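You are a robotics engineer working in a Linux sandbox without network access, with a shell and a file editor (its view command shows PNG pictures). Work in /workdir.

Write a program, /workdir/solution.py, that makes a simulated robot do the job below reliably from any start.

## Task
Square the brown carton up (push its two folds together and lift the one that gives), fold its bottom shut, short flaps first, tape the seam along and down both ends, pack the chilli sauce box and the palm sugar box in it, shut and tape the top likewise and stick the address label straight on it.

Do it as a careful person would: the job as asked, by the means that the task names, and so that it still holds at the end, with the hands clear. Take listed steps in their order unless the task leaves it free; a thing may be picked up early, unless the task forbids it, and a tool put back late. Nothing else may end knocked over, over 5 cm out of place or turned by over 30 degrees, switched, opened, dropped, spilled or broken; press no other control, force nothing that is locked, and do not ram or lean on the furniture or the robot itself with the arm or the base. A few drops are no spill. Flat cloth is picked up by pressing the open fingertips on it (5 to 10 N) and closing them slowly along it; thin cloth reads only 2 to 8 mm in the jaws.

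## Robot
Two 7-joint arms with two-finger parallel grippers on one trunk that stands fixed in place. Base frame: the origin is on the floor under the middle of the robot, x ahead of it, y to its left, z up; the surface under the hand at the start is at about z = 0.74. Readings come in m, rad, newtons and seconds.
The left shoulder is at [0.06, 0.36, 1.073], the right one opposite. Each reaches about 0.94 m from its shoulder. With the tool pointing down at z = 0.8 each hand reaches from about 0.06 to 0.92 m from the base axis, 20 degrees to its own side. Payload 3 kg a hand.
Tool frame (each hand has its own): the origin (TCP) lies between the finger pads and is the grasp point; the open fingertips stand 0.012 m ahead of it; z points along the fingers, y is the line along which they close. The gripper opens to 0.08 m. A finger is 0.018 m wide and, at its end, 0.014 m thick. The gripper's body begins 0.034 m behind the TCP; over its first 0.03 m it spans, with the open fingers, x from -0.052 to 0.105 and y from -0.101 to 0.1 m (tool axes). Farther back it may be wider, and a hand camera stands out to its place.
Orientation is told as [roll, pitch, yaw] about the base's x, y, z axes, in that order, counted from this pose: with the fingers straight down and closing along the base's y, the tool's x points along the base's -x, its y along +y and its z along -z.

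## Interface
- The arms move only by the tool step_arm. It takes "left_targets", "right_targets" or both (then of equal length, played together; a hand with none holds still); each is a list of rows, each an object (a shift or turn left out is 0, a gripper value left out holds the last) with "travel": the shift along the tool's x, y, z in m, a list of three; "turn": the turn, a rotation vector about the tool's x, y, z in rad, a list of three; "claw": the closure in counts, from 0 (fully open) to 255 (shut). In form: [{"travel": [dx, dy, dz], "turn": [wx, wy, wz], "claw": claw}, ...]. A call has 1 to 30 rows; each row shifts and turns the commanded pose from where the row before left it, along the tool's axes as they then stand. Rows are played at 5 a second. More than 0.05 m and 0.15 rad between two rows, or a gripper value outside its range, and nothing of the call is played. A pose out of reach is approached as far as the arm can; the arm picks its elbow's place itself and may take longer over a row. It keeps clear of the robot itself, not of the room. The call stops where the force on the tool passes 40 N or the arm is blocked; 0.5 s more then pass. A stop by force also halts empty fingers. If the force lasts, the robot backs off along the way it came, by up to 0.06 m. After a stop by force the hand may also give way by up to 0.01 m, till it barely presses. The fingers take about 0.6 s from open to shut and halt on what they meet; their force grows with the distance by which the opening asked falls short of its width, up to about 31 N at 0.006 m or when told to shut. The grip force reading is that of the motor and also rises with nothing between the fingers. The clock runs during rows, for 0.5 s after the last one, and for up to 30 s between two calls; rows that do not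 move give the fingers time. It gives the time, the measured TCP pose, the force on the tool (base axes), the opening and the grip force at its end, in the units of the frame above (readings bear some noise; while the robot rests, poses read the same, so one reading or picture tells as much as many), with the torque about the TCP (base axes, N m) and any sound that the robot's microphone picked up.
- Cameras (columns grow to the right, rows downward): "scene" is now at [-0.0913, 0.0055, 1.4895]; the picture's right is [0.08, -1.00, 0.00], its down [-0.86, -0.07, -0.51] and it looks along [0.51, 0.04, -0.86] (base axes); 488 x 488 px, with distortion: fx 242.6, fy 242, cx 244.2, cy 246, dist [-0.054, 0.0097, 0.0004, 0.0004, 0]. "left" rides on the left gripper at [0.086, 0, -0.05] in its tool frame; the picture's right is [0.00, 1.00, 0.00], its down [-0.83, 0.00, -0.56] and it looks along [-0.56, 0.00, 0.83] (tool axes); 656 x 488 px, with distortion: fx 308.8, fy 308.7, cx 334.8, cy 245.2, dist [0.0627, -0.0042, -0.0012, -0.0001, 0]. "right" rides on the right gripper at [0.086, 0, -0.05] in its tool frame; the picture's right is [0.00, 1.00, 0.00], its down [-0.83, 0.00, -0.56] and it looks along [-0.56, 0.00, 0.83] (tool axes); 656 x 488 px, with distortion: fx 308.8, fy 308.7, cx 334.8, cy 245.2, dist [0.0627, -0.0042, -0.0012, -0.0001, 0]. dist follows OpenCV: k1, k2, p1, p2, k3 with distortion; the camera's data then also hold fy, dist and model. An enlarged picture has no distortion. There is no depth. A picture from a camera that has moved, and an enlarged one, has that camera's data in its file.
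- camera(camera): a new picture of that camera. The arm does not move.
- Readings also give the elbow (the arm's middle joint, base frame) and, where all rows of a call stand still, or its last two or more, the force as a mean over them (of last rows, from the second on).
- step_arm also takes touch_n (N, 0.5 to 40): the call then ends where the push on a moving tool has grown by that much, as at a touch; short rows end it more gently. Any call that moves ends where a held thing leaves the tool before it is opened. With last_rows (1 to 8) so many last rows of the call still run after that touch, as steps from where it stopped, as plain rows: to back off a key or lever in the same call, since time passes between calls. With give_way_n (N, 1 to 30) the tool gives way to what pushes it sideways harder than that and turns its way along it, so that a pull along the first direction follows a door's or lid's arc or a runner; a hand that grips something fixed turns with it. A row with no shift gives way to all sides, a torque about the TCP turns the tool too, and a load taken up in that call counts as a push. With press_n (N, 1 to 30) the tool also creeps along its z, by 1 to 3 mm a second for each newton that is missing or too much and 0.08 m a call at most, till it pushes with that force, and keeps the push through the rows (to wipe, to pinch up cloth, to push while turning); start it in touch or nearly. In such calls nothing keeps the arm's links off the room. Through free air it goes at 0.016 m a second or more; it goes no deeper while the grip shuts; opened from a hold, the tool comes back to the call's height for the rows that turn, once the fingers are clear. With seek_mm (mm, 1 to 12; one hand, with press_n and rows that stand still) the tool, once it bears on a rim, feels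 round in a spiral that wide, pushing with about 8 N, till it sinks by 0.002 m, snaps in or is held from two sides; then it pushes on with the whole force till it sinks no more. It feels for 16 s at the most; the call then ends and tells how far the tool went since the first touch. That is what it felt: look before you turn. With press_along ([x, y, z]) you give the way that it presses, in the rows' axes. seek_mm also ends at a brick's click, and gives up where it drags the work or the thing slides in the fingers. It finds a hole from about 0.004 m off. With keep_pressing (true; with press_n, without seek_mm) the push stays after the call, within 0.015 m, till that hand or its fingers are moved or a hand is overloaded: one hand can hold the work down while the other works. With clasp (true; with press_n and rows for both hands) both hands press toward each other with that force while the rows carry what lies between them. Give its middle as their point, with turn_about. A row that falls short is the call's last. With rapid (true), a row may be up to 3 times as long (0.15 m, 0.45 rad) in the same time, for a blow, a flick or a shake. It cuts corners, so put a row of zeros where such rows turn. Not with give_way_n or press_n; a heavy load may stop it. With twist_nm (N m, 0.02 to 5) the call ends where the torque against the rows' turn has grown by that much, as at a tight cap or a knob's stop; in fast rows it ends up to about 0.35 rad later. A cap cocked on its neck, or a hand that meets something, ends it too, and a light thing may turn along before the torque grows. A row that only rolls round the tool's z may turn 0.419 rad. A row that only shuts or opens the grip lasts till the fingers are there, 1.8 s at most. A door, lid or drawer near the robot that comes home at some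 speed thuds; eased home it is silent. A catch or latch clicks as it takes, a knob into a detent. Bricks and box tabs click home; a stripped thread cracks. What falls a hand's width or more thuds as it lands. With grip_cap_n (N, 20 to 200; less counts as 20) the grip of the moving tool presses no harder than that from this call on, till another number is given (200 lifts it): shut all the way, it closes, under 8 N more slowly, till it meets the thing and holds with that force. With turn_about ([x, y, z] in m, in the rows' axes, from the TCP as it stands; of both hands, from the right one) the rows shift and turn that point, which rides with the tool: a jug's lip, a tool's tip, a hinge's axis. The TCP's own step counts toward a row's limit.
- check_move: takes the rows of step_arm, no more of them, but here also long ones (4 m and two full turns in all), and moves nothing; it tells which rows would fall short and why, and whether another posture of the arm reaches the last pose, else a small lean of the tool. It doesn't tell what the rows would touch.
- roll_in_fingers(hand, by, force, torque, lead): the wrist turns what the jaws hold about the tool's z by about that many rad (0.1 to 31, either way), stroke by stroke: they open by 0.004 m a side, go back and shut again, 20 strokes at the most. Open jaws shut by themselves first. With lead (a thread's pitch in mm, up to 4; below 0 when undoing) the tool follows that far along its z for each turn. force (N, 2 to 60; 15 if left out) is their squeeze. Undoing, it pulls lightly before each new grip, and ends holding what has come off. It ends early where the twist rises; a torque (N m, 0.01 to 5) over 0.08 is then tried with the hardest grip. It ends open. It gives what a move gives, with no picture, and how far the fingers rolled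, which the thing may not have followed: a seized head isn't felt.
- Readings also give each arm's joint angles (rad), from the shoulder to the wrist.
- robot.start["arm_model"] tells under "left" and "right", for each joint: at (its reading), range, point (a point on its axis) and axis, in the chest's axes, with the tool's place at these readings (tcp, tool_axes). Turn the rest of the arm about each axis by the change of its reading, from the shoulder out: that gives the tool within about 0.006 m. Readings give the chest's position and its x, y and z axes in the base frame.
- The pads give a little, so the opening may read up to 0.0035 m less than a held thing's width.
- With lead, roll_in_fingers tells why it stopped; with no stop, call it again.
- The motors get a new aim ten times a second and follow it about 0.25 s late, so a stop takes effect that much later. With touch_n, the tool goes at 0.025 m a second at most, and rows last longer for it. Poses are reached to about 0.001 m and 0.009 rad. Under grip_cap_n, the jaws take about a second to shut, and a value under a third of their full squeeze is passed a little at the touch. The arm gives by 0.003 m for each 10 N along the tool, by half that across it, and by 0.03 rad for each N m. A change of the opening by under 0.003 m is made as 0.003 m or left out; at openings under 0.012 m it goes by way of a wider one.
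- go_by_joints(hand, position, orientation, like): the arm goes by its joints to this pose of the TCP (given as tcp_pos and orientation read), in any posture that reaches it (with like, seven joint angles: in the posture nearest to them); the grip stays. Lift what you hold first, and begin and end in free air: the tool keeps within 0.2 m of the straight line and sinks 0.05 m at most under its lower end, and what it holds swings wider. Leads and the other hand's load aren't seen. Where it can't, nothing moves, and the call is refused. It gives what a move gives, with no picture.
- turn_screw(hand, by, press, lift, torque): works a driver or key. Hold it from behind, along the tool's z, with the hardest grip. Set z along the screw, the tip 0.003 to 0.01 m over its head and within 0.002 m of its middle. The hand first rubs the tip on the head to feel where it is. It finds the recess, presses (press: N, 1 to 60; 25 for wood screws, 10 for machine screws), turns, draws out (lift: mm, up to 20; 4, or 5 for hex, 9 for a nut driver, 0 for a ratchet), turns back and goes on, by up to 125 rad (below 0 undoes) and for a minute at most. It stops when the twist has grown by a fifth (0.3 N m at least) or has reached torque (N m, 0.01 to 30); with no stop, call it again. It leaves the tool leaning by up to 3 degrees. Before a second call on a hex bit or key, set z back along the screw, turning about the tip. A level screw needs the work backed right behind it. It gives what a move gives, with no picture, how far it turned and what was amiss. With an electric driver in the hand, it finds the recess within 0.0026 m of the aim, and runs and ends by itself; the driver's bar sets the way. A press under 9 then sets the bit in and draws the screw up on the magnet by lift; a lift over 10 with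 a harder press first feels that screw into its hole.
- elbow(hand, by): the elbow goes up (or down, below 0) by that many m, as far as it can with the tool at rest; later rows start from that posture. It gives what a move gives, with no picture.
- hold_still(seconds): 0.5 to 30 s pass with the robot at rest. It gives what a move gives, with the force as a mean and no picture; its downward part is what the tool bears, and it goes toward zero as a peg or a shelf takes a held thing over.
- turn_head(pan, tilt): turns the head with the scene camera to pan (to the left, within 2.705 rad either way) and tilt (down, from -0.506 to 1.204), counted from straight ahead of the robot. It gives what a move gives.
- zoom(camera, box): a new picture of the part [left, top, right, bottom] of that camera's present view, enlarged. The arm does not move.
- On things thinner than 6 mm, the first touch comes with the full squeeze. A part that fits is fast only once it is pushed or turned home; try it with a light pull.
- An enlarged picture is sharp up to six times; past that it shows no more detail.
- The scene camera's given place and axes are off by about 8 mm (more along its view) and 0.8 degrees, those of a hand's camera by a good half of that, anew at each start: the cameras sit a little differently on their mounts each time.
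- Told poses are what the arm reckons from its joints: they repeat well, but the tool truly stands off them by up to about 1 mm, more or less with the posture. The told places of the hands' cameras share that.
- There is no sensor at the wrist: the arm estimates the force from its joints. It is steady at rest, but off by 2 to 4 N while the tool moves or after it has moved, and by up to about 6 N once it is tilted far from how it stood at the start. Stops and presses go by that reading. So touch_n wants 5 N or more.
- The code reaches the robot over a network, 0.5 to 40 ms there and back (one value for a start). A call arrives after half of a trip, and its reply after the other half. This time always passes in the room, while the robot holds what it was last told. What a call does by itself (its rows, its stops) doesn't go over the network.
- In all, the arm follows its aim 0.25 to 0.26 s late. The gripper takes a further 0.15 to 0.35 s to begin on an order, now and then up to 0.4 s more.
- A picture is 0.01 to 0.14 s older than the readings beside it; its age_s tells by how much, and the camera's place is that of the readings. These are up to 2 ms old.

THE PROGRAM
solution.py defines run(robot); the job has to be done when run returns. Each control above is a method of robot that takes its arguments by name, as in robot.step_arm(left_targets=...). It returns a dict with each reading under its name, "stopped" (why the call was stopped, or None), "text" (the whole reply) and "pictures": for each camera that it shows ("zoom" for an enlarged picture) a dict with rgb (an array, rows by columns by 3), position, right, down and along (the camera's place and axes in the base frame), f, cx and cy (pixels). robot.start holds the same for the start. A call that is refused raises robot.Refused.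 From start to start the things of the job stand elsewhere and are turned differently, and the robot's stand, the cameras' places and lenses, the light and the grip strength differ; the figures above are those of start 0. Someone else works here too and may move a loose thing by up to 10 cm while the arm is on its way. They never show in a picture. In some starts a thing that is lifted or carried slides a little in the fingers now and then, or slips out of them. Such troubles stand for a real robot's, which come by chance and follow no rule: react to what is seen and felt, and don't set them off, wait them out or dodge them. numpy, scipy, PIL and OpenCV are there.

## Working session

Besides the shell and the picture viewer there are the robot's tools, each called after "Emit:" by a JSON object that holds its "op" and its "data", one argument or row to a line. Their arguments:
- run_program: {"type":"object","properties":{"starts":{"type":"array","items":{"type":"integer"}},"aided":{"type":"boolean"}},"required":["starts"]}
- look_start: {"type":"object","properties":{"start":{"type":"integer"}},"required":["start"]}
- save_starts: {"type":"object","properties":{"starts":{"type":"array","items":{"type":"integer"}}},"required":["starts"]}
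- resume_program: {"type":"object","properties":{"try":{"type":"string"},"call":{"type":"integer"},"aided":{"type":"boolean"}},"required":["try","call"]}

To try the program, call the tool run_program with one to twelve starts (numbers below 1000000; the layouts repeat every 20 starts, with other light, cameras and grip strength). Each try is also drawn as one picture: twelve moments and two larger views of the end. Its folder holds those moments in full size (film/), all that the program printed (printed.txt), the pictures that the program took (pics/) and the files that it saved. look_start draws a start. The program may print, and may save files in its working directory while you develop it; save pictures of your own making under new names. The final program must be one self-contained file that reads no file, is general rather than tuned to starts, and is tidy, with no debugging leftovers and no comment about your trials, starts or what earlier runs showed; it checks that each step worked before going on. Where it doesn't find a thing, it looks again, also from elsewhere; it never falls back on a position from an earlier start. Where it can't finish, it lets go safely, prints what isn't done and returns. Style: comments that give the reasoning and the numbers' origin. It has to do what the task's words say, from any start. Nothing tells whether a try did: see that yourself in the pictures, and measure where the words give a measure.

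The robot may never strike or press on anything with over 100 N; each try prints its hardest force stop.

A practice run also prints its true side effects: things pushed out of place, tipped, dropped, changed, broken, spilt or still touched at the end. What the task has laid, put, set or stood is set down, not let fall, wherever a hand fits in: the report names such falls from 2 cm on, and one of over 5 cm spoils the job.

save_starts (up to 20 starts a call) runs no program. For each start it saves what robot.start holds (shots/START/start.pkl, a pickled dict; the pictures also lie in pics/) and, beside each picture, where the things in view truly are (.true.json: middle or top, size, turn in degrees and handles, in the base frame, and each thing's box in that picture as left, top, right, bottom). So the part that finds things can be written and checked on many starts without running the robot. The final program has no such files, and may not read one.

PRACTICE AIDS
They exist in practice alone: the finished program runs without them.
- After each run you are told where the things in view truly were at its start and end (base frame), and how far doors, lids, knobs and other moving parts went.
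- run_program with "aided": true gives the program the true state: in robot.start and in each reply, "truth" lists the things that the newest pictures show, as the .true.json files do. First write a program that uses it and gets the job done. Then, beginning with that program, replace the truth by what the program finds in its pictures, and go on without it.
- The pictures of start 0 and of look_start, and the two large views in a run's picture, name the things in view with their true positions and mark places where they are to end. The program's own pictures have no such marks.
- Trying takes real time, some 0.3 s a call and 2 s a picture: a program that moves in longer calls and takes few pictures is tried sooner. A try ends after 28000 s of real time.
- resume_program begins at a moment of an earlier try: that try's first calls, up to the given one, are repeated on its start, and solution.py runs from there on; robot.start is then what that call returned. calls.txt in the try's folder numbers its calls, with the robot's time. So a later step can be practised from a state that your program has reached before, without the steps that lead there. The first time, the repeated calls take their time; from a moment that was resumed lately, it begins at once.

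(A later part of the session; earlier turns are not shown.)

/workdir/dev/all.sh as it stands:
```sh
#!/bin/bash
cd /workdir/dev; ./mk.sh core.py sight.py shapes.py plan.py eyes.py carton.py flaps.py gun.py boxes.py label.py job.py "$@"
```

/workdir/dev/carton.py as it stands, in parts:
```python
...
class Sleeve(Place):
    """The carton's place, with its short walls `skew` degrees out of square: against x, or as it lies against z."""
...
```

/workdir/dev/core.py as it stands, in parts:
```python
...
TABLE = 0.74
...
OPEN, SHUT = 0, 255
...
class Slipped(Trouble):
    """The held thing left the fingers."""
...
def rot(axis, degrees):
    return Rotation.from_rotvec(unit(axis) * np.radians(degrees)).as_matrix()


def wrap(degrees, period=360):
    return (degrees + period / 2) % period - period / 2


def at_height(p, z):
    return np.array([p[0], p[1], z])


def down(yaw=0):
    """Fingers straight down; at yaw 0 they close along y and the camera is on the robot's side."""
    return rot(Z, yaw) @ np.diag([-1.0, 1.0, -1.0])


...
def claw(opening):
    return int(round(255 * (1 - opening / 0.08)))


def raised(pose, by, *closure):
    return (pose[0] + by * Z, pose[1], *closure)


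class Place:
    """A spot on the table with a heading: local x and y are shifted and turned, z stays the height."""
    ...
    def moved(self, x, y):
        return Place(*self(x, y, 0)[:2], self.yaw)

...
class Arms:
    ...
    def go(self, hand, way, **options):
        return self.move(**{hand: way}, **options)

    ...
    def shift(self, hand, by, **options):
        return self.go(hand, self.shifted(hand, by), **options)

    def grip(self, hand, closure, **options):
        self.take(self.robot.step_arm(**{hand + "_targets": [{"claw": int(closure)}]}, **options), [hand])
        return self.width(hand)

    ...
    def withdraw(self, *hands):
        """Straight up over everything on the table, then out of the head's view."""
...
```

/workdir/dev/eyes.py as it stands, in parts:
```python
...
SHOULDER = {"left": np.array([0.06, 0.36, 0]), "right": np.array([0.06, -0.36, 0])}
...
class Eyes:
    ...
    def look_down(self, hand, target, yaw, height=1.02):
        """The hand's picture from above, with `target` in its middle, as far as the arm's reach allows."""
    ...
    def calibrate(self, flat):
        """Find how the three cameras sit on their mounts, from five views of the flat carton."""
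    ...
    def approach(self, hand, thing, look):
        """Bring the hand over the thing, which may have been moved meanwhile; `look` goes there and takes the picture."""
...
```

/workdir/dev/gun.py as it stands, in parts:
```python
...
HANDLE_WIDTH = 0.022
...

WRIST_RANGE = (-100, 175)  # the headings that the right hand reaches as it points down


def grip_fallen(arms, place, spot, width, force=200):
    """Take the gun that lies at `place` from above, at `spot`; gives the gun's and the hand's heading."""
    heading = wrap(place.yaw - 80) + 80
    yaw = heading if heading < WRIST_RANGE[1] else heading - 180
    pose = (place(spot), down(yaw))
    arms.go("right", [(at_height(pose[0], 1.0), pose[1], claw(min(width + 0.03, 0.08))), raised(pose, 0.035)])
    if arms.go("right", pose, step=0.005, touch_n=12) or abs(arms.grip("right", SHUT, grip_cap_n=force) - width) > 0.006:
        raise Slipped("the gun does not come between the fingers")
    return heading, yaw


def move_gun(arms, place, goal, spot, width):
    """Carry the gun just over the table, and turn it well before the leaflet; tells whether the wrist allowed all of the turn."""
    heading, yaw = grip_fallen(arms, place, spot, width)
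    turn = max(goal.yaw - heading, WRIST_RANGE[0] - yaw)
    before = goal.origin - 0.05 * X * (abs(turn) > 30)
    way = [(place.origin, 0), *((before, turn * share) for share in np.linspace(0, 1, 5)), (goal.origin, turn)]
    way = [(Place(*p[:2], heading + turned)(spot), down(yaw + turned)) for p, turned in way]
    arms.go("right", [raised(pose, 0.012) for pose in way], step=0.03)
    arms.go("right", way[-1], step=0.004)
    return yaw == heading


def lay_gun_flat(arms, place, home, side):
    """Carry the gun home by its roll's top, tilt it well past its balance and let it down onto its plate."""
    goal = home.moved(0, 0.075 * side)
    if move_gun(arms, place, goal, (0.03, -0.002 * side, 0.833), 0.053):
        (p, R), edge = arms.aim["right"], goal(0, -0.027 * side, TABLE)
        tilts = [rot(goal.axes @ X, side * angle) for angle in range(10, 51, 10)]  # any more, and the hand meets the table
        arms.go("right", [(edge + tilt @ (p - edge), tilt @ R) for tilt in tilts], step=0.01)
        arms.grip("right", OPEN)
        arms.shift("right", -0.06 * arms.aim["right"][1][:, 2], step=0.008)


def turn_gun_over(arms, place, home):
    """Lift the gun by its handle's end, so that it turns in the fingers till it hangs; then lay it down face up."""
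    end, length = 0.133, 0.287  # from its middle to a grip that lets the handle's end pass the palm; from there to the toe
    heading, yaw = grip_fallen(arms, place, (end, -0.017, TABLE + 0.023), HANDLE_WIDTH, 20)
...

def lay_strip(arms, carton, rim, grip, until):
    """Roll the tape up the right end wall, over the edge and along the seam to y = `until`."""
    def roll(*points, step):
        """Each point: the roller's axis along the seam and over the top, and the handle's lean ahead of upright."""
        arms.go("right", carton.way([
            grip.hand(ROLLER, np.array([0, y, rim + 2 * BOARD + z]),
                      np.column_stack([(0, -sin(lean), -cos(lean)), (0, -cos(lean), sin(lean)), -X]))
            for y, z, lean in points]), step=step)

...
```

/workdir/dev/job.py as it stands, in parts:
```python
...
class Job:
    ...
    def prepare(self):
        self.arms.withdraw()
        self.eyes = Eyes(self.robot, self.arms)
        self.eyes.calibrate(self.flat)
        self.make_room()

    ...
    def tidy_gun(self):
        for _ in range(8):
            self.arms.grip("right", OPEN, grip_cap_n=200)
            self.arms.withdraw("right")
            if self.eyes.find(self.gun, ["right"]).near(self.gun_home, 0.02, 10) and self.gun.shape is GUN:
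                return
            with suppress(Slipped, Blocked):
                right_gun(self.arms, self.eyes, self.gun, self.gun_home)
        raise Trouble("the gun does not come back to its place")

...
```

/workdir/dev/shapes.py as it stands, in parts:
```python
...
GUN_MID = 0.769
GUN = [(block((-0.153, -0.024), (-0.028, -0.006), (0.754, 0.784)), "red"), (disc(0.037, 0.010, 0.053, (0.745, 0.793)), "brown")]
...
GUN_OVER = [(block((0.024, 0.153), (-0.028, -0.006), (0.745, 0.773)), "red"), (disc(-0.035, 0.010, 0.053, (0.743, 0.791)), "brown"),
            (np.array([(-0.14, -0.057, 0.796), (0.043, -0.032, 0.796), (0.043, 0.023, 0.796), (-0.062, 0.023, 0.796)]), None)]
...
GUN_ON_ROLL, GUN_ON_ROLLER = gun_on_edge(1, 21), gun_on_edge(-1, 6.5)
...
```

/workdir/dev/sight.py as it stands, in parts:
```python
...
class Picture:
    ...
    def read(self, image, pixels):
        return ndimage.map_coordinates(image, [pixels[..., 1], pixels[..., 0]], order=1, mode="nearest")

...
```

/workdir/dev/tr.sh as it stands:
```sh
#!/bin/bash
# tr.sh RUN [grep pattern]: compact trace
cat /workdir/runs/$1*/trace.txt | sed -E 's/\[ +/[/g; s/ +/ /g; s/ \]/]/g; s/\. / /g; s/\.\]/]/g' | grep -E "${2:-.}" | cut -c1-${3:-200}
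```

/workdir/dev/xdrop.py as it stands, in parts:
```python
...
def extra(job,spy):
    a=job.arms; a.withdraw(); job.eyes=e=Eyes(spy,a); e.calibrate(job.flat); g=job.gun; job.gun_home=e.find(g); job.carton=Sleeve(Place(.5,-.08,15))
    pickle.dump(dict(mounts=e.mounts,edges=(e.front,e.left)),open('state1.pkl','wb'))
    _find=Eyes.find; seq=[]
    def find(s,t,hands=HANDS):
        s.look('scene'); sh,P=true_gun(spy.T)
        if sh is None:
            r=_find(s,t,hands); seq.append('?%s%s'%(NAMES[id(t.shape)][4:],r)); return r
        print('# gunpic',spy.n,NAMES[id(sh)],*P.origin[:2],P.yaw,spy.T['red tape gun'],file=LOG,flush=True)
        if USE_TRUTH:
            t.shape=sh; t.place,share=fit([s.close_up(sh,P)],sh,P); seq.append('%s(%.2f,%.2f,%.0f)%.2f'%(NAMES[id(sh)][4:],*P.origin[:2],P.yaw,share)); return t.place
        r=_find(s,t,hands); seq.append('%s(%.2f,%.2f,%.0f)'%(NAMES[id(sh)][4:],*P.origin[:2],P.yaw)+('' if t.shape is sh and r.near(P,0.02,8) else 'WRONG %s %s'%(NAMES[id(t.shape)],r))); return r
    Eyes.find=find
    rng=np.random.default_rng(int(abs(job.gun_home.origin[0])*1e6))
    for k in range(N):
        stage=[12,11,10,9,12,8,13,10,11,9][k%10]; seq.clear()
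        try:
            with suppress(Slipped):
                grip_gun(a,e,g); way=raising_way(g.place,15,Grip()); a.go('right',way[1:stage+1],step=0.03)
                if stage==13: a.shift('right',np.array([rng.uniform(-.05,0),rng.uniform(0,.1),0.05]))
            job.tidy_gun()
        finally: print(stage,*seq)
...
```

Emit:
{"op": "run_program", "data": {
  "starts": [0,10,6,19],
  "aided": true
}}

```text
start 0: the program ran to its end; ended at 273 s after 200 calls; force stops 0; side effects: none; picture: runs/092_start0/film.png
truly, at the start (base frame, m): brown carton middle [0.43, -0.037, 0.742], turned -68.0 degrees; chilli sauce box middle [0.462, 0.191, 0.775], turned 8.0 degrees; brown carton inside top [0.388, -0.054, 0.828], turned -68.0 degrees; palm sugar box middle [0.472, 0.337, 0.765], turned -175.0 degrees; address label middle [0.646, 0.199, 0.815], turned -116.0 degrees; leaflet middle [0.78, -0.174, 0.873], turned -93.0 degrees; brown carton back top flap middle [0.581, -0.16, 0.752], turned to 0.0 degrees (shut 90.0, open 0.0); brown carton back wall middle [0.494, -0.195, 0.752], turned to 178.0 degrees (shut 90.0, open 0.0); label feeder middle [0.67, 0.188, 0.777], turned -116.0 degrees; brown carton back bottom flap middle [0.407, -0.23, 0.752], turned to 0.0 degrees (shut 90.0, open 0.0); brown carton front top flap middle [0.517, -0.002, 0.742], turned to 0.0 degrees (shut 90.0, open 0.0); brown carton left top flap middle [0.5, 0.029, 0.749], turned to 0.0 degrees (shut 90.0, open 0.0); red tape gun middle [0.589, -0.509, 0.769], turned 16.0 degrees; brown carton left wall middle [0.417, -0.005, 0.749], turned to 2.0 degrees (shut 90.0, open 0.0); brown carton front bottom flap middle [0.343, -0.073, 0.742], turned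 to 0.0 degrees (shut 90.0, open 0.0); jar lid middle [0.565, 0.67, 0.755], turned -90.0 degrees
truly, at the end (base frame, m): brown carton middle [0.43, -0.037, 0.742], turned -68.0 degrees; chilli sauce box middle [0.462, 0.191, 0.775], turned 8.0 degrees; brown carton inside top [0.388, -0.054, 0.828], turned -68.0 degrees; palm sugar box middle [0.472, 0.337, 0.765], turned -175.0 degrees; address label middle [0.646, 0.199, 0.815], turned -116.0 degrees; label feeder middle [0.67, 0.188, 0.777], turned -116.0 degrees
truly, parts that move: brown carton back top flap turns from 90 (shut) to 0 (open) degrees: 0 at the start, 0 to 0 on the way, 0 at the end; brown carton back wall turns from 90 (shut) to 0 (open) degrees: 178 at the start, 178 to 178 on the way, 178 at the end; brown carton back bottom flap turns from 90 (shut) to 0 (open) degrees: 0 at the start, 0 to 0 on the way, 0 at the end; brown carton front top flap turns from 90 (shut) to 0 (open) degrees: 0 at the start, 0 to 0 on the way, 0 at the end; brown carton left top flap turns from 90 (shut) to 0 (open) degrees: 0 at the start, 0 to 0 on the way, 0 at the end; brown carton left wall turns from 90 (shut) to 0 (open) degrees: 2 at the start, 2 to 2 on the way, 2 at the end; brown carton front bottom flap turns from 90 (shut) to 0 (open) degrees: 0 at the start, 0 to 0 on the way, 0 at the end; brown carton left bottom flap turns from 90 (shut) to 0 (open) degrees: 0 at the start, 0 to 0 on the way, 0 at the end
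12 ON_ROLL(0.66,-0.53,106) (0.59,-0.53,1) (0.59,-0.51,16)
11 ON_ROLL(0.67,-0.58,79) (0.59,-0.52,-1) (0.59,-0.51,16)
10 ?(0.8048, -0.5345, 109.9 deg) ?(0.8052, -0.5344, 109.9 deg) ?(0.8051, -0.5343, 109.9 deg) ?(0.8050, -0.5346, 109.9 deg) ?(0.8051, -0.5343, 109.9 deg) ?(0.8051, -0.5343, 109.9 deg) ?(0.8053, -0.5343, 109.9 deg) ?(0.8051, -0.5346, 109.9 deg)
TROUBLE call 195 the gun does not come back to its place [('extra', 1617), ('tidy_gun', 1438)]

start 10: the program ran to its end; ended at 236 s after 163 calls; force stops 0; side effects: none; picture: runs/092_start10/film.png
truly, at the start (base frame, m): brown carton middle [0.605, -0.245, 0.742], turned -90.0 degrees; chilli sauce box middle [0.55, -0.04, 0.775], turned 2.0 degrees; brown carton inside top [0.56, -0.245, 0.828], turned -90.0 degrees; palm sugar box middle [0.616, 0.131, 0.765], turned -1.0 degrees; address label middle [0.725, 0.005, 0.815], turned -90.0 degrees; brown carton back bottom flap middle [0.511, -0.415, 0.752], turned to 0.0 degrees (shut 90.0, open 0.0); brown carton back wall middle [0.605, -0.415, 0.752], turned to 178.0 degrees (shut 90.0, open 0.0); brown carton front bottom flap middle [0.511, -0.245, 0.742], turned to 0.0 degrees (shut 90.0, open 0.0); label feeder middle [0.751, 0.005, 0.777], turned -90.0 degrees; brown carton left bottom flap middle [0.515, -0.21, 0.749], turned to 0.0 degrees (shut 90.0, open 0.0); brown carton left wall middle [0.605, -0.21, 0.749], turned to 2.0 degrees (shut 90.0, open 0.0); brown carton back top flap middle [0.699, -0.415, 0.752], turned to 0.0 degrees (shut 90.0, open 0.0); brown carton front top flap middle [0.699, -0.245, 0.742], turned to 0.0 degrees (shut 90.0, open 0.0); brown carton left top flap middle [0.695, -0.21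, 0.749], turned to 0.0 degrees (shut 90.0, open 0.0)
truly, at the end (base frame, m): brown carton middle [0.611, -0.241, 0.742], turned -122.0 degrees; chilli sauce box middle [0.55, -0.04, 0.775], turned 2.0 degrees; brown carton inside top [0.573, -0.217, 0.828], turned -122.0 degrees; palm sugar box middle [0.616, 0.131, 0.765], turned -1.0 degrees; address label middle [0.725, 0.005, 0.815], turned -90.0 degrees; brown carton right wall middle [0.501, -0.414, 0.745], turned to 2.0 degrees (shut 90.0, open 0.0); brown carton back wall middle [0.52, -0.384, 0.752], turned to 178.0 degrees (shut 90.0, open 0.0); brown carton right top flap middle [0.577, -0.462, 0.745], turned to -0.1 degrees (shut 90.0, open 0.0); brown carton back top flap middle [0.599, -0.435, 0.751], turned to 0.4 degrees (shut 90.0, open 0.0); brown carton right bottom flap middle [0.425, -0.366, 0.745], turned to 0.0 degrees (shut 90.0, open 0.0); brown carton back bottom flap middle [0.44, -0.334, 0.752], turned to 0.1 degrees (shut 90.0, open 0.0); jar lid middle [0.665, 0.47, 0.755], turned -90.0 degrees
truly, parts that move: brown carton back bottom flap turns from 90 (shut) to 0 (open) degrees: 0 at the start, 0 to 0.1 on the way, 0.1 at the end; brown carton back wall turns from 90 (shut) to 0 (open) degrees: 178 at the start, 178 to 178 on the way, 178 at the end; brown carton front bottom flap turns from 90 (shut) to 0 (open) degrees: 0 at the start, 0 to 0 on the way, 0 at the end; brown carton left bottom flap turns from 90 (shut) to 0 (open) degrees: 0 at the start, 0 to 0 on the way, 0 at the end; brown carton left wall turns from 90 (shut) to 0 (open) degrees: 2 at the start, 2 to 2 on the way, 2 at the end; brown carton back top flap turns from 90 (shut) to 0 (open) degrees: 0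 at the start, 0 to 0.4 on the way, 0.4 at the end; brown carton front top flap turns from 90 (shut) to 0 (open) degrees: 0 at the start, 0 to 0 on the way, 0 at the end; brown carton left top flap turns from 90 (shut) to 0 (open) degrees: 0 at the start, 0 to 0.3 on the way, 0.3 at the end
12 ?ON_ROLL(0.6852, -0.7698, 105.4 deg) (0.63,-0.67,3)
11 ?(0.7564, -0.6500, 101.5 deg) (0.63,-0.67,10)
10 ?(0.8131, -0.6827, 148.9 deg) ?(0.8135, -0.6826, 148.9 deg) ?(0.8137, -0.6828, 148.9 deg) ?(0.8135, -0.6825, 148.9 deg) ?(0.8136, -0.6828, 148.9 deg) ?(0.8136, -0.6828, 148.9 deg) ?(0.8136, -0.6828, 148.9 deg) ?(0.8135, -0.6826, 148.9 deg)
TROUBLE call 158 the gun does not come back to its place [('extra', 1617), ('tidy_gun', 1438)]

start 6: the program ran to its end; ended at 359 s after 270 calls; force stops 1, the hardest at 40 N; side effects: none; picture: runs/092_start6/film.png
truly, at the start (base frame, m): brown carton middle [0.711, -0.214, 0.742], turned -113.0 degrees; chilli sauce box middle [0.718, -0.005, 0.775], turned -163.0 degrees; brown carton inside top [0.67, -0.197, 0.828], turned -113.0 degrees; palm sugar box middle [0.581, 0.215, 0.765], turned 112.0 degrees; address label middle [0.756, 0.176, 0.815], turned -122.0 degrees; brown carton back bottom flap middle [0.558, -0.333, 0.752], turned to 0.0 degrees (shut 90.0, open 0.0); brown carton right bottom flap middle [0.547, -0.367, 0.745], turned to -0.0 degrees (shut 90.0, open 0.0); brown carton front bottom flap middle [0.625, -0.177, 0.742], turned to 0.0 degrees (shut 90.0, open 0.0); brown carton left bottom flap middle [0.642, -0.146, 0.749], turned to 0.0 degrees (shut 90.0, open 0.0); brown carton back wall middle [0.644, -0.37, 0.752], turned to 178.0 degrees (shut 90.0, open 0.0); brown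 carton left wall middle [0.725, -0.182, 0.749], turned to 2.0 degrees (shut 90.0, open 0.0); brown carton back top flap middle [0.73, -0.407, 0.752], turned to 0.0 degrees (shut 90.0, open 0.0); label feeder middle [0.778, 0.162, 0.777], turned -122.0 degrees; brown carton front top flap middle [0.797, -0.251, 0.742], turned to 0.0 degrees (shut 90.0, open 0.0); brown carton left top flap middle [0.808, -0.218, 0.749], turned to 0.0 degrees (shut 90.0, open 0.0)
truly, at the end (base frame, m): brown carton middle [0.721, -0.153, 0.744], turned -84.0 degrees; chilli sauce box middle [0.717, 0.003, 0.775], turned -170.0 degrees; brown carton inside top [0.677, -0.159, 0.831], turned -84.0 degrees; palm sugar box middle [0.581, 0.215, 0.765], turned 112.0 degrees; address label middle [0.756, 0.176, 0.815], turned -122.0 degrees
truly, parts that move: brown carton back bottom flap turns from 90 (shut) to 0 (open) degrees: 0 at the start, 0 to 0.1 on the way, 0.1 at the end; brown carton right bottom flap turns from 90 (shut) to 0 (open) degrees: -0 at the start, -0 to 0.1 on the way, 0.1 at the end; brown carton front bottom flap turns from 90 (shut) to 0 (open) degrees: 0 at the start, 0 to 0.1 on the way, 0.1 at the end; brown carton left bottom flap turns from 90 (shut) to 0 (open) degrees: 0 at the start, 0 to 0.1 on the way, 0.1 at the end; brown carton back wall turns from 90 (shut) to 0 (open) degrees: 178 at the start, 178 to 178 on the way, 178 at the end; brown carton left wall turns from 90 (shut) to 0 (open) degrees: 2 at the start, 2 to 2 on the way, 2 at the end; brown carton back top flap turns from 90 (shut) to 0 (open) degrees: 0 at the start, 0 to 0.7 on the way, 0.5 at the end; brown carton front top flap turns from 90 (shut) to 0 (open) degrees: 0 at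 the start, 0 to 0.2 on the way, 0.2 at the end
12 ON_ROLL(0.69,-0.64,140) ?(0.7569, -0.6258, -14.1 deg) ?(0.7556, -0.5790, 8.9 deg)
11 ON_ROLL(0.69,-0.70,85) ?ON_ROLL(0.7469, -0.5036, 12.0 deg) ?(0.7523, -0.6202, -13.8 deg) ?(0.7551, -0.5792, 8.8 deg)
SPY 155  :0 stopped in row 5 (right hand): the held thing left the tool; the commanded pose is now the measured one []
10 ?(0.7207, -0.5780, 8.3 deg) ?(0.7584, -0.5784, 9.1 deg)
SPY 195 right_gun turn_gun_over:1108 stopped in row 6 (right hand): the held thing left the tool; the commanded pose is now the measured one []
SPY 238 move_gun grip_fallen:1076 stopped in row 7 (right hand): the force on the tool passed its limit at 40 N (the readings are from after the stop); the commanded pose is now the measured one ['stops so far: 1, the hardest at 40 N']
9 OVER(0.62,-0.67,-75) OVER(0.62,-0.68,-73) ?ON_ROLL(0.8172, -0.4680, -138.9 deg) ?ON_ROLL(0.8172, -0.4677, -139.0 deg) ?ON_ROLL(0.8172, -0.4678, -138.8 deg) ?ON_ROLL(0.8219, -0.4548, -136.4 deg) ?ON_ROLL(0.8251, -0.4461, -134.4 deg) ?ON_ROLL(0.8253, -0.4459, -134.4 deg)
TROUBLE call 265 the gun does not come back to its place [('extra', 1617), ('tidy_gun', 1438)]

start 19: the program ran to its end; ended at 135 s after 107 calls; force stops 0; side effects: none; picture: runs/092_start19/film.png
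truly, at the start (base frame, m): brown carton middle [0.515, -0.264, 0.742], turned -78.0 degrees; chilli sauce box middle [0.398, -0.048, 0.775], turned -36.0 degrees; brown carton inside top [0.471, -0.273, 0.828], turned -78.0 degrees; palm sugar box middle [0.468, 0.145, 0.765], turned -18.0 degrees; address label middle [0.556, 0.016, 0.815], turned -86.0 degrees; brown carton back bottom flap middle [0.457, -0.449, 0.752], turned to 0.0 degrees (shut 90.0, open 0.0); brown carton back wall middle [0.549, -0.43, 0.752], turned to 178.0 degrees (shut 90.0, open 0.0); label feeder middle [0.582, 0.018, 0.777], turned -86.0 degrees; red tape gun middle [0.522, -0.624, 0.769], turned 13.0 degrees; brown carton back top flap middle [0.641, -0.411, 0.752], turned to 0.0 degrees (shut 90.0, open 0.0); brown carton front bottom flap middle [0.423, -0.283, 0.742], turned to 0.0 degrees (shut 90.0, open 0.0); brown carton left bottom flap middle [0.42, -0.248, 0.749], turned to 0.0 degrees (shut 90.0, open 0.0); brown carton left wall middle [0.508, -0.229, 0.749], turned to 2.0 degrees (shut 90.0, open 0.0); brown carton front top flap middle [0.607, -0.245, 0.742], turned to 0.0 degrees (shut 90.0, open 0.0); brown carton left top flap middle [0.596, -0.211, 0.749], turned to 0.0 degrees (shut 90.0, open 0.0); leaflet middle [0.83, -0.256, 0.873], turned -77.0 degrees
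truly, at the end (base frame, m): brown carton middle [0.501, -0.229, 0.742], turned -75.0 degrees; chilli sauce box middle [0.398, -0.048, 0.775], turned -36.0 degrees; brown carton inside top [0.457, -0.24, 0.828], turned -75.0 degrees; palm sugar box middle [0.468, 0.145, 0.765], turned -18.0 degrees; address label middle [0.556, 0.016, 0.815], turned -86.0 degrees; jar lid middle [0.565, 0.47, 0.755], turned -90.0 degrees; brown carton back bottom flap middle [0.453, -0.417, 0.752], turned to 0.0 degrees (shut 90.0, open 0.0); brown carton back wall middle [0.543, -0.393, 0.752], turned to 178.0 degrees (shut 90.0, open 0.0); jar lid middle [0.565, 0.56, 0.755], turned -90.0 degrees
truly, parts that move: brown carton back bottom flap turns from 90 (shut) to 0 (open) degrees: 0 at the start, 0 to 0 on the way, 0 at the end; brown carton back wall turns from 90 (shut) to 0 (open) degrees: 178 at the start, 178 to 178 on the way, 178 at the end; brown carton back top flap turns from 90 (shut) to 0 (open) degrees: 0 at the start, 0 to 0 on the way, 0 at the end; brown carton front bottom flap turns from 90 (shut) to 0 (open) degrees: 0 at the start, 0 to 0 on the way, 0 at the end; brown carton left bottom flap turns from 90 (shut) to 0 (open) degrees: 0 at the start, 0 to 0 on the way, 0 at the end; brown carton left wall turns from 90 (shut) to 0 (open) degrees: 2 at the start, 2 to 2 on the way, 2 at the end; brown carton front top flap turns from 90 (shut) to 0 (open) degrees: 0 at the start, 0 to 0 on the way, 0 at the end; brown carton left top flap turns from 90 (shut) to 0 (open) degrees: 0 at the start, 0 to 0 on the way, 0 at the end
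12 ?(0.7912, -0.6637, 98.7 deg) ?(0.7911, -0.6636, 98.6 deg) ?(0.7911, -0.6636, 98.6 deg) ?(0.7913, -0.6638, 98.7 deg) ?(0.7908, -0.6639, 98.6 deg) ?(0.7913, -0.6638, 98.7 deg) ?(0.7911, -0.6635, 98.7 deg) ?(0.7913, -0.6638, 98.7 deg)
TROUBLE call 102 the gun does not come back to its place [('extra', 1617), ('tidy_gun', 1438)]
```

```bash
cd /workdir/dev; ./tr.sh 092_start0 . 190 | tail -62 | head -30; echo; ./tr.sh 092_start19 . 190 | sed -n 36,62p
```

```text
151 camera tidy_gun find:1602 scene
152 zoom find guesses:605 scene
# find gun (0.8051, -0.5343, 109.9 deg) 0.88
153 207 step approach look_down:591 r[0.686 -0.536 1.031] F[4 1 -1] w0.0800 q[-0.2 0.3 -0 1.7 0 1.1 -0.3] 
154 camera approach look_down:592 right
# approach gun (0.8053, -0.5376, 110.0 deg) err -1.0 -1.1 1.0 0.71
155 211 step move_gun grip_fallen:1075 r[0.826 -0.569 1.001] F[3 3 -0] w0.0519 q[-0.3 1.1 0.2 0.4 -0.2 1.6 -2.1] 
156 213 step tidy_gun:1432 r[0.826 -0.568 1] F[3 2 1] w0.0800 q[-0.3 1.1 0.2 0.5 -0.2 1.6 -2.1] 
157 214 step tidy_gun withdraw:234 r[0.825 -0.568 1.006] F[3 3 1] w0.0800 q[-0.3 1.1 0.1 0.5 -0.1 1.5 -2.1] 
158 217 go_b tidy_gun withdraw:235 r[0.45 -0.52 1.14] F[3 0 1] w0.0800 q[-0.3 -0.4 -0.1 2.3 -0 1.2 -0.4] 
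159 camera tidy_gun find:1602 scene
160 zoom find guesses:605 scene
# find gun (0.8050, -0.5346, 109.9 deg) 0.87
161 219 step approach look_down:591 r[0.687 -0.533 1.031] F[2 1 1] w0.0800 q[-0.2 0.3 -0 1.7 0 1.1 -0.3] 
162 camera approach look_down:592 right
# approach gun (0.8088, -0.5374, 110.1 deg) err -1.9 -4.4 1.1 0.74
163 223 step move_gun grip_fallen:1075 r[0.829 -0.565 1.004] F[1 0 1] w0.0519 q[-0.3 1.2 0.2 0.4 -0.2 1.6 -2] 
164 224 step tidy_gun:1432 r[0.829 -0.565 1.004] F[1 0 1] w0.0800 q[-0.3 1.2 0.2 0.4 -0.2 1.6 -2] 
165 225 step tidy_gun withdraw:234 r[0.826 -0.564 1.014] F[2 1 1] w0.0800 q[-0.3 1.2 0.2 0.4 -0.2 1.6 -2] 
166 228 go_b tidy_gun withdraw:235 r[0.45 -0.52 1.14] F[3 2 1] w0.0800 q[-0.3 -0.4 -0 2.3 -0 1.2 -0.4] 
167 camera tidy_gun find:1602 scene
168 zoom find guesses:605 scene
# find gun (0.8051, -0.5343, 109.9 deg) 0.87
169 230 step approach look_down:591 r[0.687 -0.536 1.03] F[2 -0 1] w0.0800 q[-0.3 0.3 0 1.7 0 1.1 -0.3] 
170 camera approach look_down:592 right
# approach gun (0.8080, -0.5369, 110.1 deg) err -1.3 -3.8 1.1 0.72
171 234 step move_gun grip_fallen:1075 r[0.826 -0.569 1.002] F[2 2 0] w0.0519 q[-0.3 1.1 0.2 0.4 -0.2 1.6 -2] 
172 235 step tidy_gun:1432 r[0.826 -0.569 1.002] F[2 2 0] w0.0800 q[-0.3 1.1 0.2 0.4 -0.2 1.6 -2] 
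173 236 step tidy_gun withdraw:234 r[0.824 -0.568 1.013] F[1 1 -1] w0.0800 q[-0.3 1.1 0.2 0.4 -0.2 1.6 -2] 
174 240 go_b tidy_gun withdraw:235 r[0.45 -0.52 1.14] F[2 1 1] w0.0800 q[-0.3 -0.4 -0 2.3 -0 1.2 -0.4] 

32 41 step :0 r[0.654 -0.677 1.028] F[1 0 -4] w0.0218 q[-1.7 0.7 1.3 2.1 -0.1 0.3 -0.9] 
33 42 step tidy_gun:1432 r[0.655 -0.677 1.029] F[1 -0 -0] w0.0799 q[-1.7 0.7 1.3 2.1 -0.1 0.3 -0.9] 
34 43 step tidy_gun withdraw:234 r[0.655 -0.677 1.05] F[1 -0 -1] w0.0799 q[-1.8 0.7 1.3 2.1 -0.1 0.3 -0.9] 
35 46 go_b tidy_gun withdraw:235 r[0.45 -0.52 1.14] F[0 -0 0] w0.0799 q[-0.3 -0.4 -0.1 2.3 -0 1.2 -0.4] 
36 camera tidy_gun find:1602 scene
37 zoom find guesses:605 scene
38 camera guesses pictures:597 scene
39 zoom find guesses:611 scene
40 zoom find guesses:611 scene
41 zoom find guesses:611 scene
42 zoom find guesses:611 scene
43 zoom find guesses:611 scene
# find gun (0.7912, -0.6637, 98.7 deg) 0.80
44 50 step approach look_down:591 r[0.674 -0.662 1.03] F[-0 1 0] w0.0799 q[-0.4 0.5 -0.1 1.5 0.1 1.1 -0.5] 
45 camera approach look_down:592 right
# approach gun (0.7901, -0.6636, 98.3 deg) err 1.2 -1.3 1.3 0.83
46 53 step move_gun grip_fallen:1075 r[0.781 -0.691 1.006] F[-1 0 0] w0.0522 q[-0.5 1.1 0.1 0.5 -0.1 1.6 -1.7] 
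47 54 step tidy_gun:1432 r[0.781 -0.691 1.006] F[-0 0 1] w0.0799 q[-0.5 1.1 0.1 0.5 -0.1 1.6 -1.7] 
48 55 step tidy_gun withdraw:234 r[0.779 -0.69 1.016] F[1 1 1] w0.0799 q[-0.5 1.1 0.1 0.5 -0.1 1.6 -1.7] 
49 58 go_b tidy_gun withdraw:235 r[0.45 -0.52 1.14] F[1 -0 1] w0.0799 q[-0.3 -0.4 -0.1 2.3 -0 1.2 -0.4] 
50 camera tidy_gun find:1602 scene
51 zoom find guesses:605 scene
# find gun (0.7911, -0.6636, 98.6 deg) 0.85
52 61 step approach look_down:591 r[0.673 -0.664 1.03] F[-0 0 0] w0.0799 q[-0.4 0.5 -0.1 1.5 0.1 1.1 -0.5] 
53 camera approach look_down:592 right
# approach gun (0.7906, -0.6636, 98.3 deg) err 1.2 -1.8 1.3 0.80
54 64 step move_gun grip_fallen:1075 r[0.78 -0.693 1.007] F[-0 1 -0] w0.0522 q[-0.5 1.1 0.1 0.5 -0.1 1.5 -1.7] 
```

View /workdir/runs/092_start6/film.png

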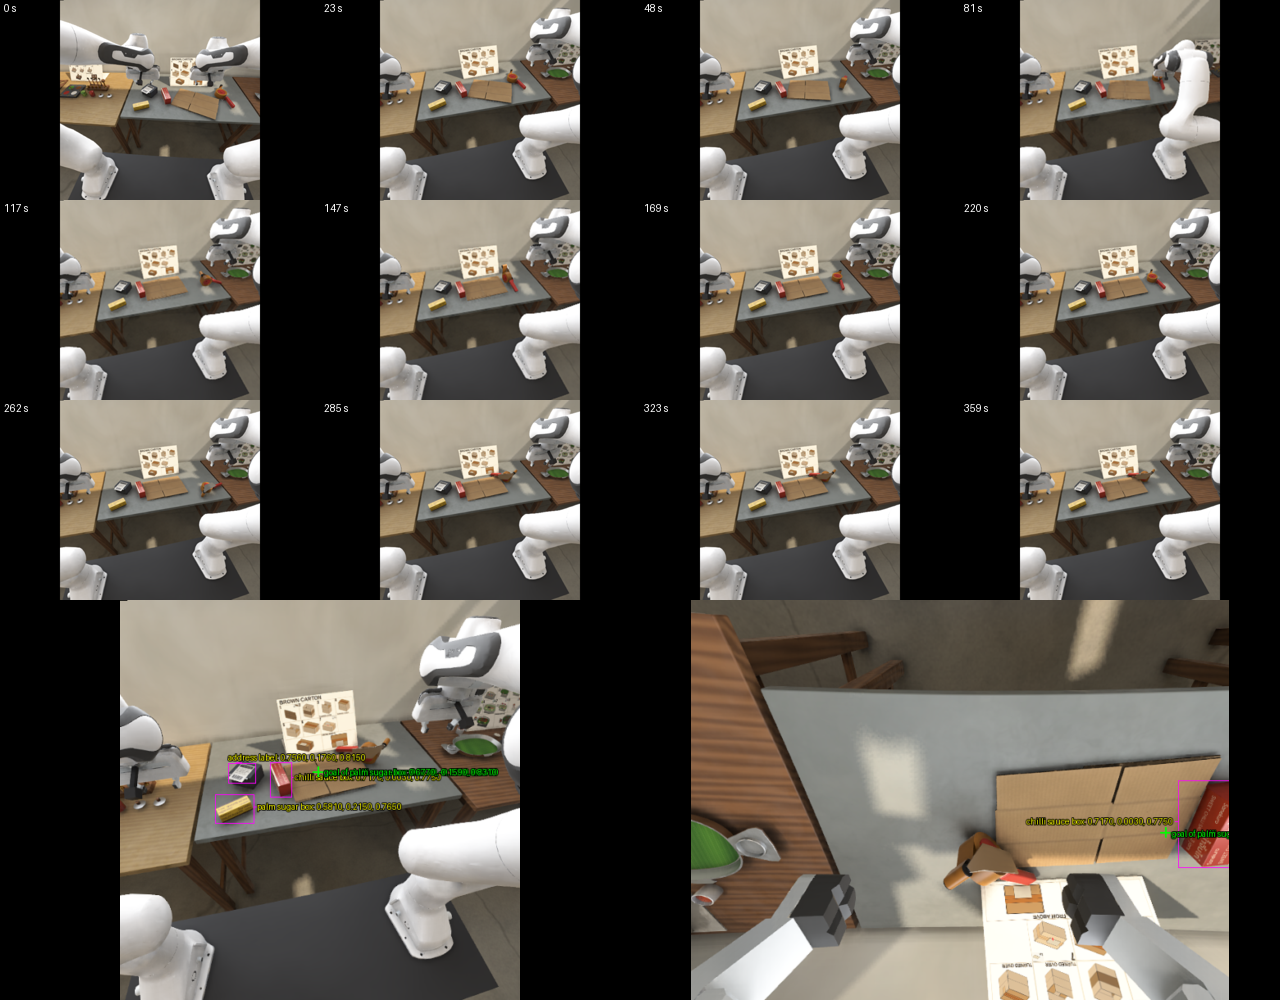

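```bash
cd /workdir/dev; cp gun.py old/gun_092.py; python3 - <<'E'
s=open('gun.py').read()
a=s.index('WRIST_RANGE = '); b=s.index('def lay_strip')
new='''WRIST_RANGE = (-100, 175)  # the headings that the right hand reaches as it points down


def reaching(p, yaw):
    """The right hand pointing down at p; beyond 0.75 m it leans, which brings its wrist nearer to the shoulder."""
    out = at_height(p, 0) - SHOULDER["right"]
    return p, rot(np.cross(out, Z), np.clip(200 * (np.linalg.norm(out) - 0.75), 0, 20)) @ down(yaw)


def move_gun(arms, place, goal, spot, width):
    """Take the gun from above at `spot` and carry it just over the table; tells whether the wrist allowed all of the turn."""
    heading = wrap(place.yaw - 80) + 80
    yaw = heading if heading < WRIST_RANGE[1] else heading - 180
    pose = reaching(place(spot), yaw)
    arms.go("right", [(arms.aim["right"][0], down(yaw), claw(min(width + 0.03, 0.08))),
                      (at_height(pose[0], 0.93), pose[1]), raised(pose, 0.035)])
    if arms.go("right", pose, step=0.005, touch_n=12) or abs(arms.grip("right", SHUT) - width) > 0.007:
        raise Slipped("the gun does not come between the fingers")
    turn = max(goal.yaw - heading, WRIST_RANGE[0] - yaw)
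    before = goal.origin - 0.05 * X * (abs(turn) > 30)  # so that it swings clear of the leaflet
    way = [(place.origin, 0), *((before, turn * share) for share in np.linspace(0, 1, 5)), (goal.origin, turn)]
    way = [reaching(Place(*p[:2], heading + turned)(spot), yaw + turned) for p, turned in way]
    arms.go("right", [raised(pose, 0.012) for pose in way], step=0.03)
    arms.go("right", way[-1], step=0.004)
    return turn == goal.yaw - heading


def tilt_gun(arms, place, edge, angles, lift=0.0):
    """Tilt the held gun about its edge at y = `edge` of `place`, rising by `lift` on the way, and let it go."""
    (p, R), pivot = arms.aim["right"], place(0, edge, TABLE)
    arms.go("right", [(pivot + tilt @ (p - pivot) + lift * angle / angles[-1] * Z, tilt @ R)
                      for angle in angles for tilt in [rot(place.axes @ X, angle)]], step=0.01)
    arms.grip("right", OPEN)
    arms.shift("right", -0.06 * arms.aim["right"][1][:, 2], step=0.008)


def right_gun(arms, eyes, gun, home):
    """Do the next thing that it takes to get the fallen gun home and face up."""
    place = eyes.approach("right", gun, lambda place: eyes.look_down("right", place.origin, 0, 1.03))
    if gun.shape is GUN:
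        move_gun(arms, place, home, (-0.055, -0.017, GUN_MID + 0.005), HANDLE_WIDTH)
    elif gun.shape is GUN_OVER:
        # Rolled toward the robot, it comes to stand on its roll; the lift keeps the level hand's body off the table.
        goal = Place(*home.origin[:2], 90)
        move_gun(arms, place, goal, (0.06, -0.017, GUN_MID), HANDLE_WIDTH)
        tilt_gun(arms, goal, 0.063, -np.arange(10, 81, 10), 0.022)
    else:
        # Held by its roll's top and tilted well past its balance, it sinks onto its plate.
        side = 1 if gun.shape is GUN_ON_ROLL else -1
        goal = home.moved(0, 0.075 * side)
        if move_gun(arms, place, goal, (0.03, -0.002 * side, 0.833), 0.053):
            tilt_gun(arms, goal, -0.027 * side, side * np.arange(10, 51, 10))


'''
open('gun.py','w').write(s[:a]+new+s[b:])
s=open('job.py').read()
s=s.replace('self.arms.grip("right", OPEN, grip_cap_n=200)','self.arms.grip("right", OPEN)')
open('job.py','w').write(s)
s=open('xdrop.py').read()
s=s.replace("a.withdraw(); job.eyes=e=Eyes(spy,a); e.calibrate(job.flat); g=job.gun; job.gun_home=e.find(g); job.carton=Sleeve(Place(.5,-.08,15))","job.prepare(); e=job.eyes; g=job.gun")
s=s.replace("[12,11,10,9,12,8,13,10,11,9]","[9,10,12,8,13,9,11,10,7,9]").replace("N=8","N=10")
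open('xdrop.py','w').write(s)
E
grep -n "grip_cap" *.py | head; ./all.sh wrap.py xdrop.py
```

```text
1607 /workdir/solution.py
```

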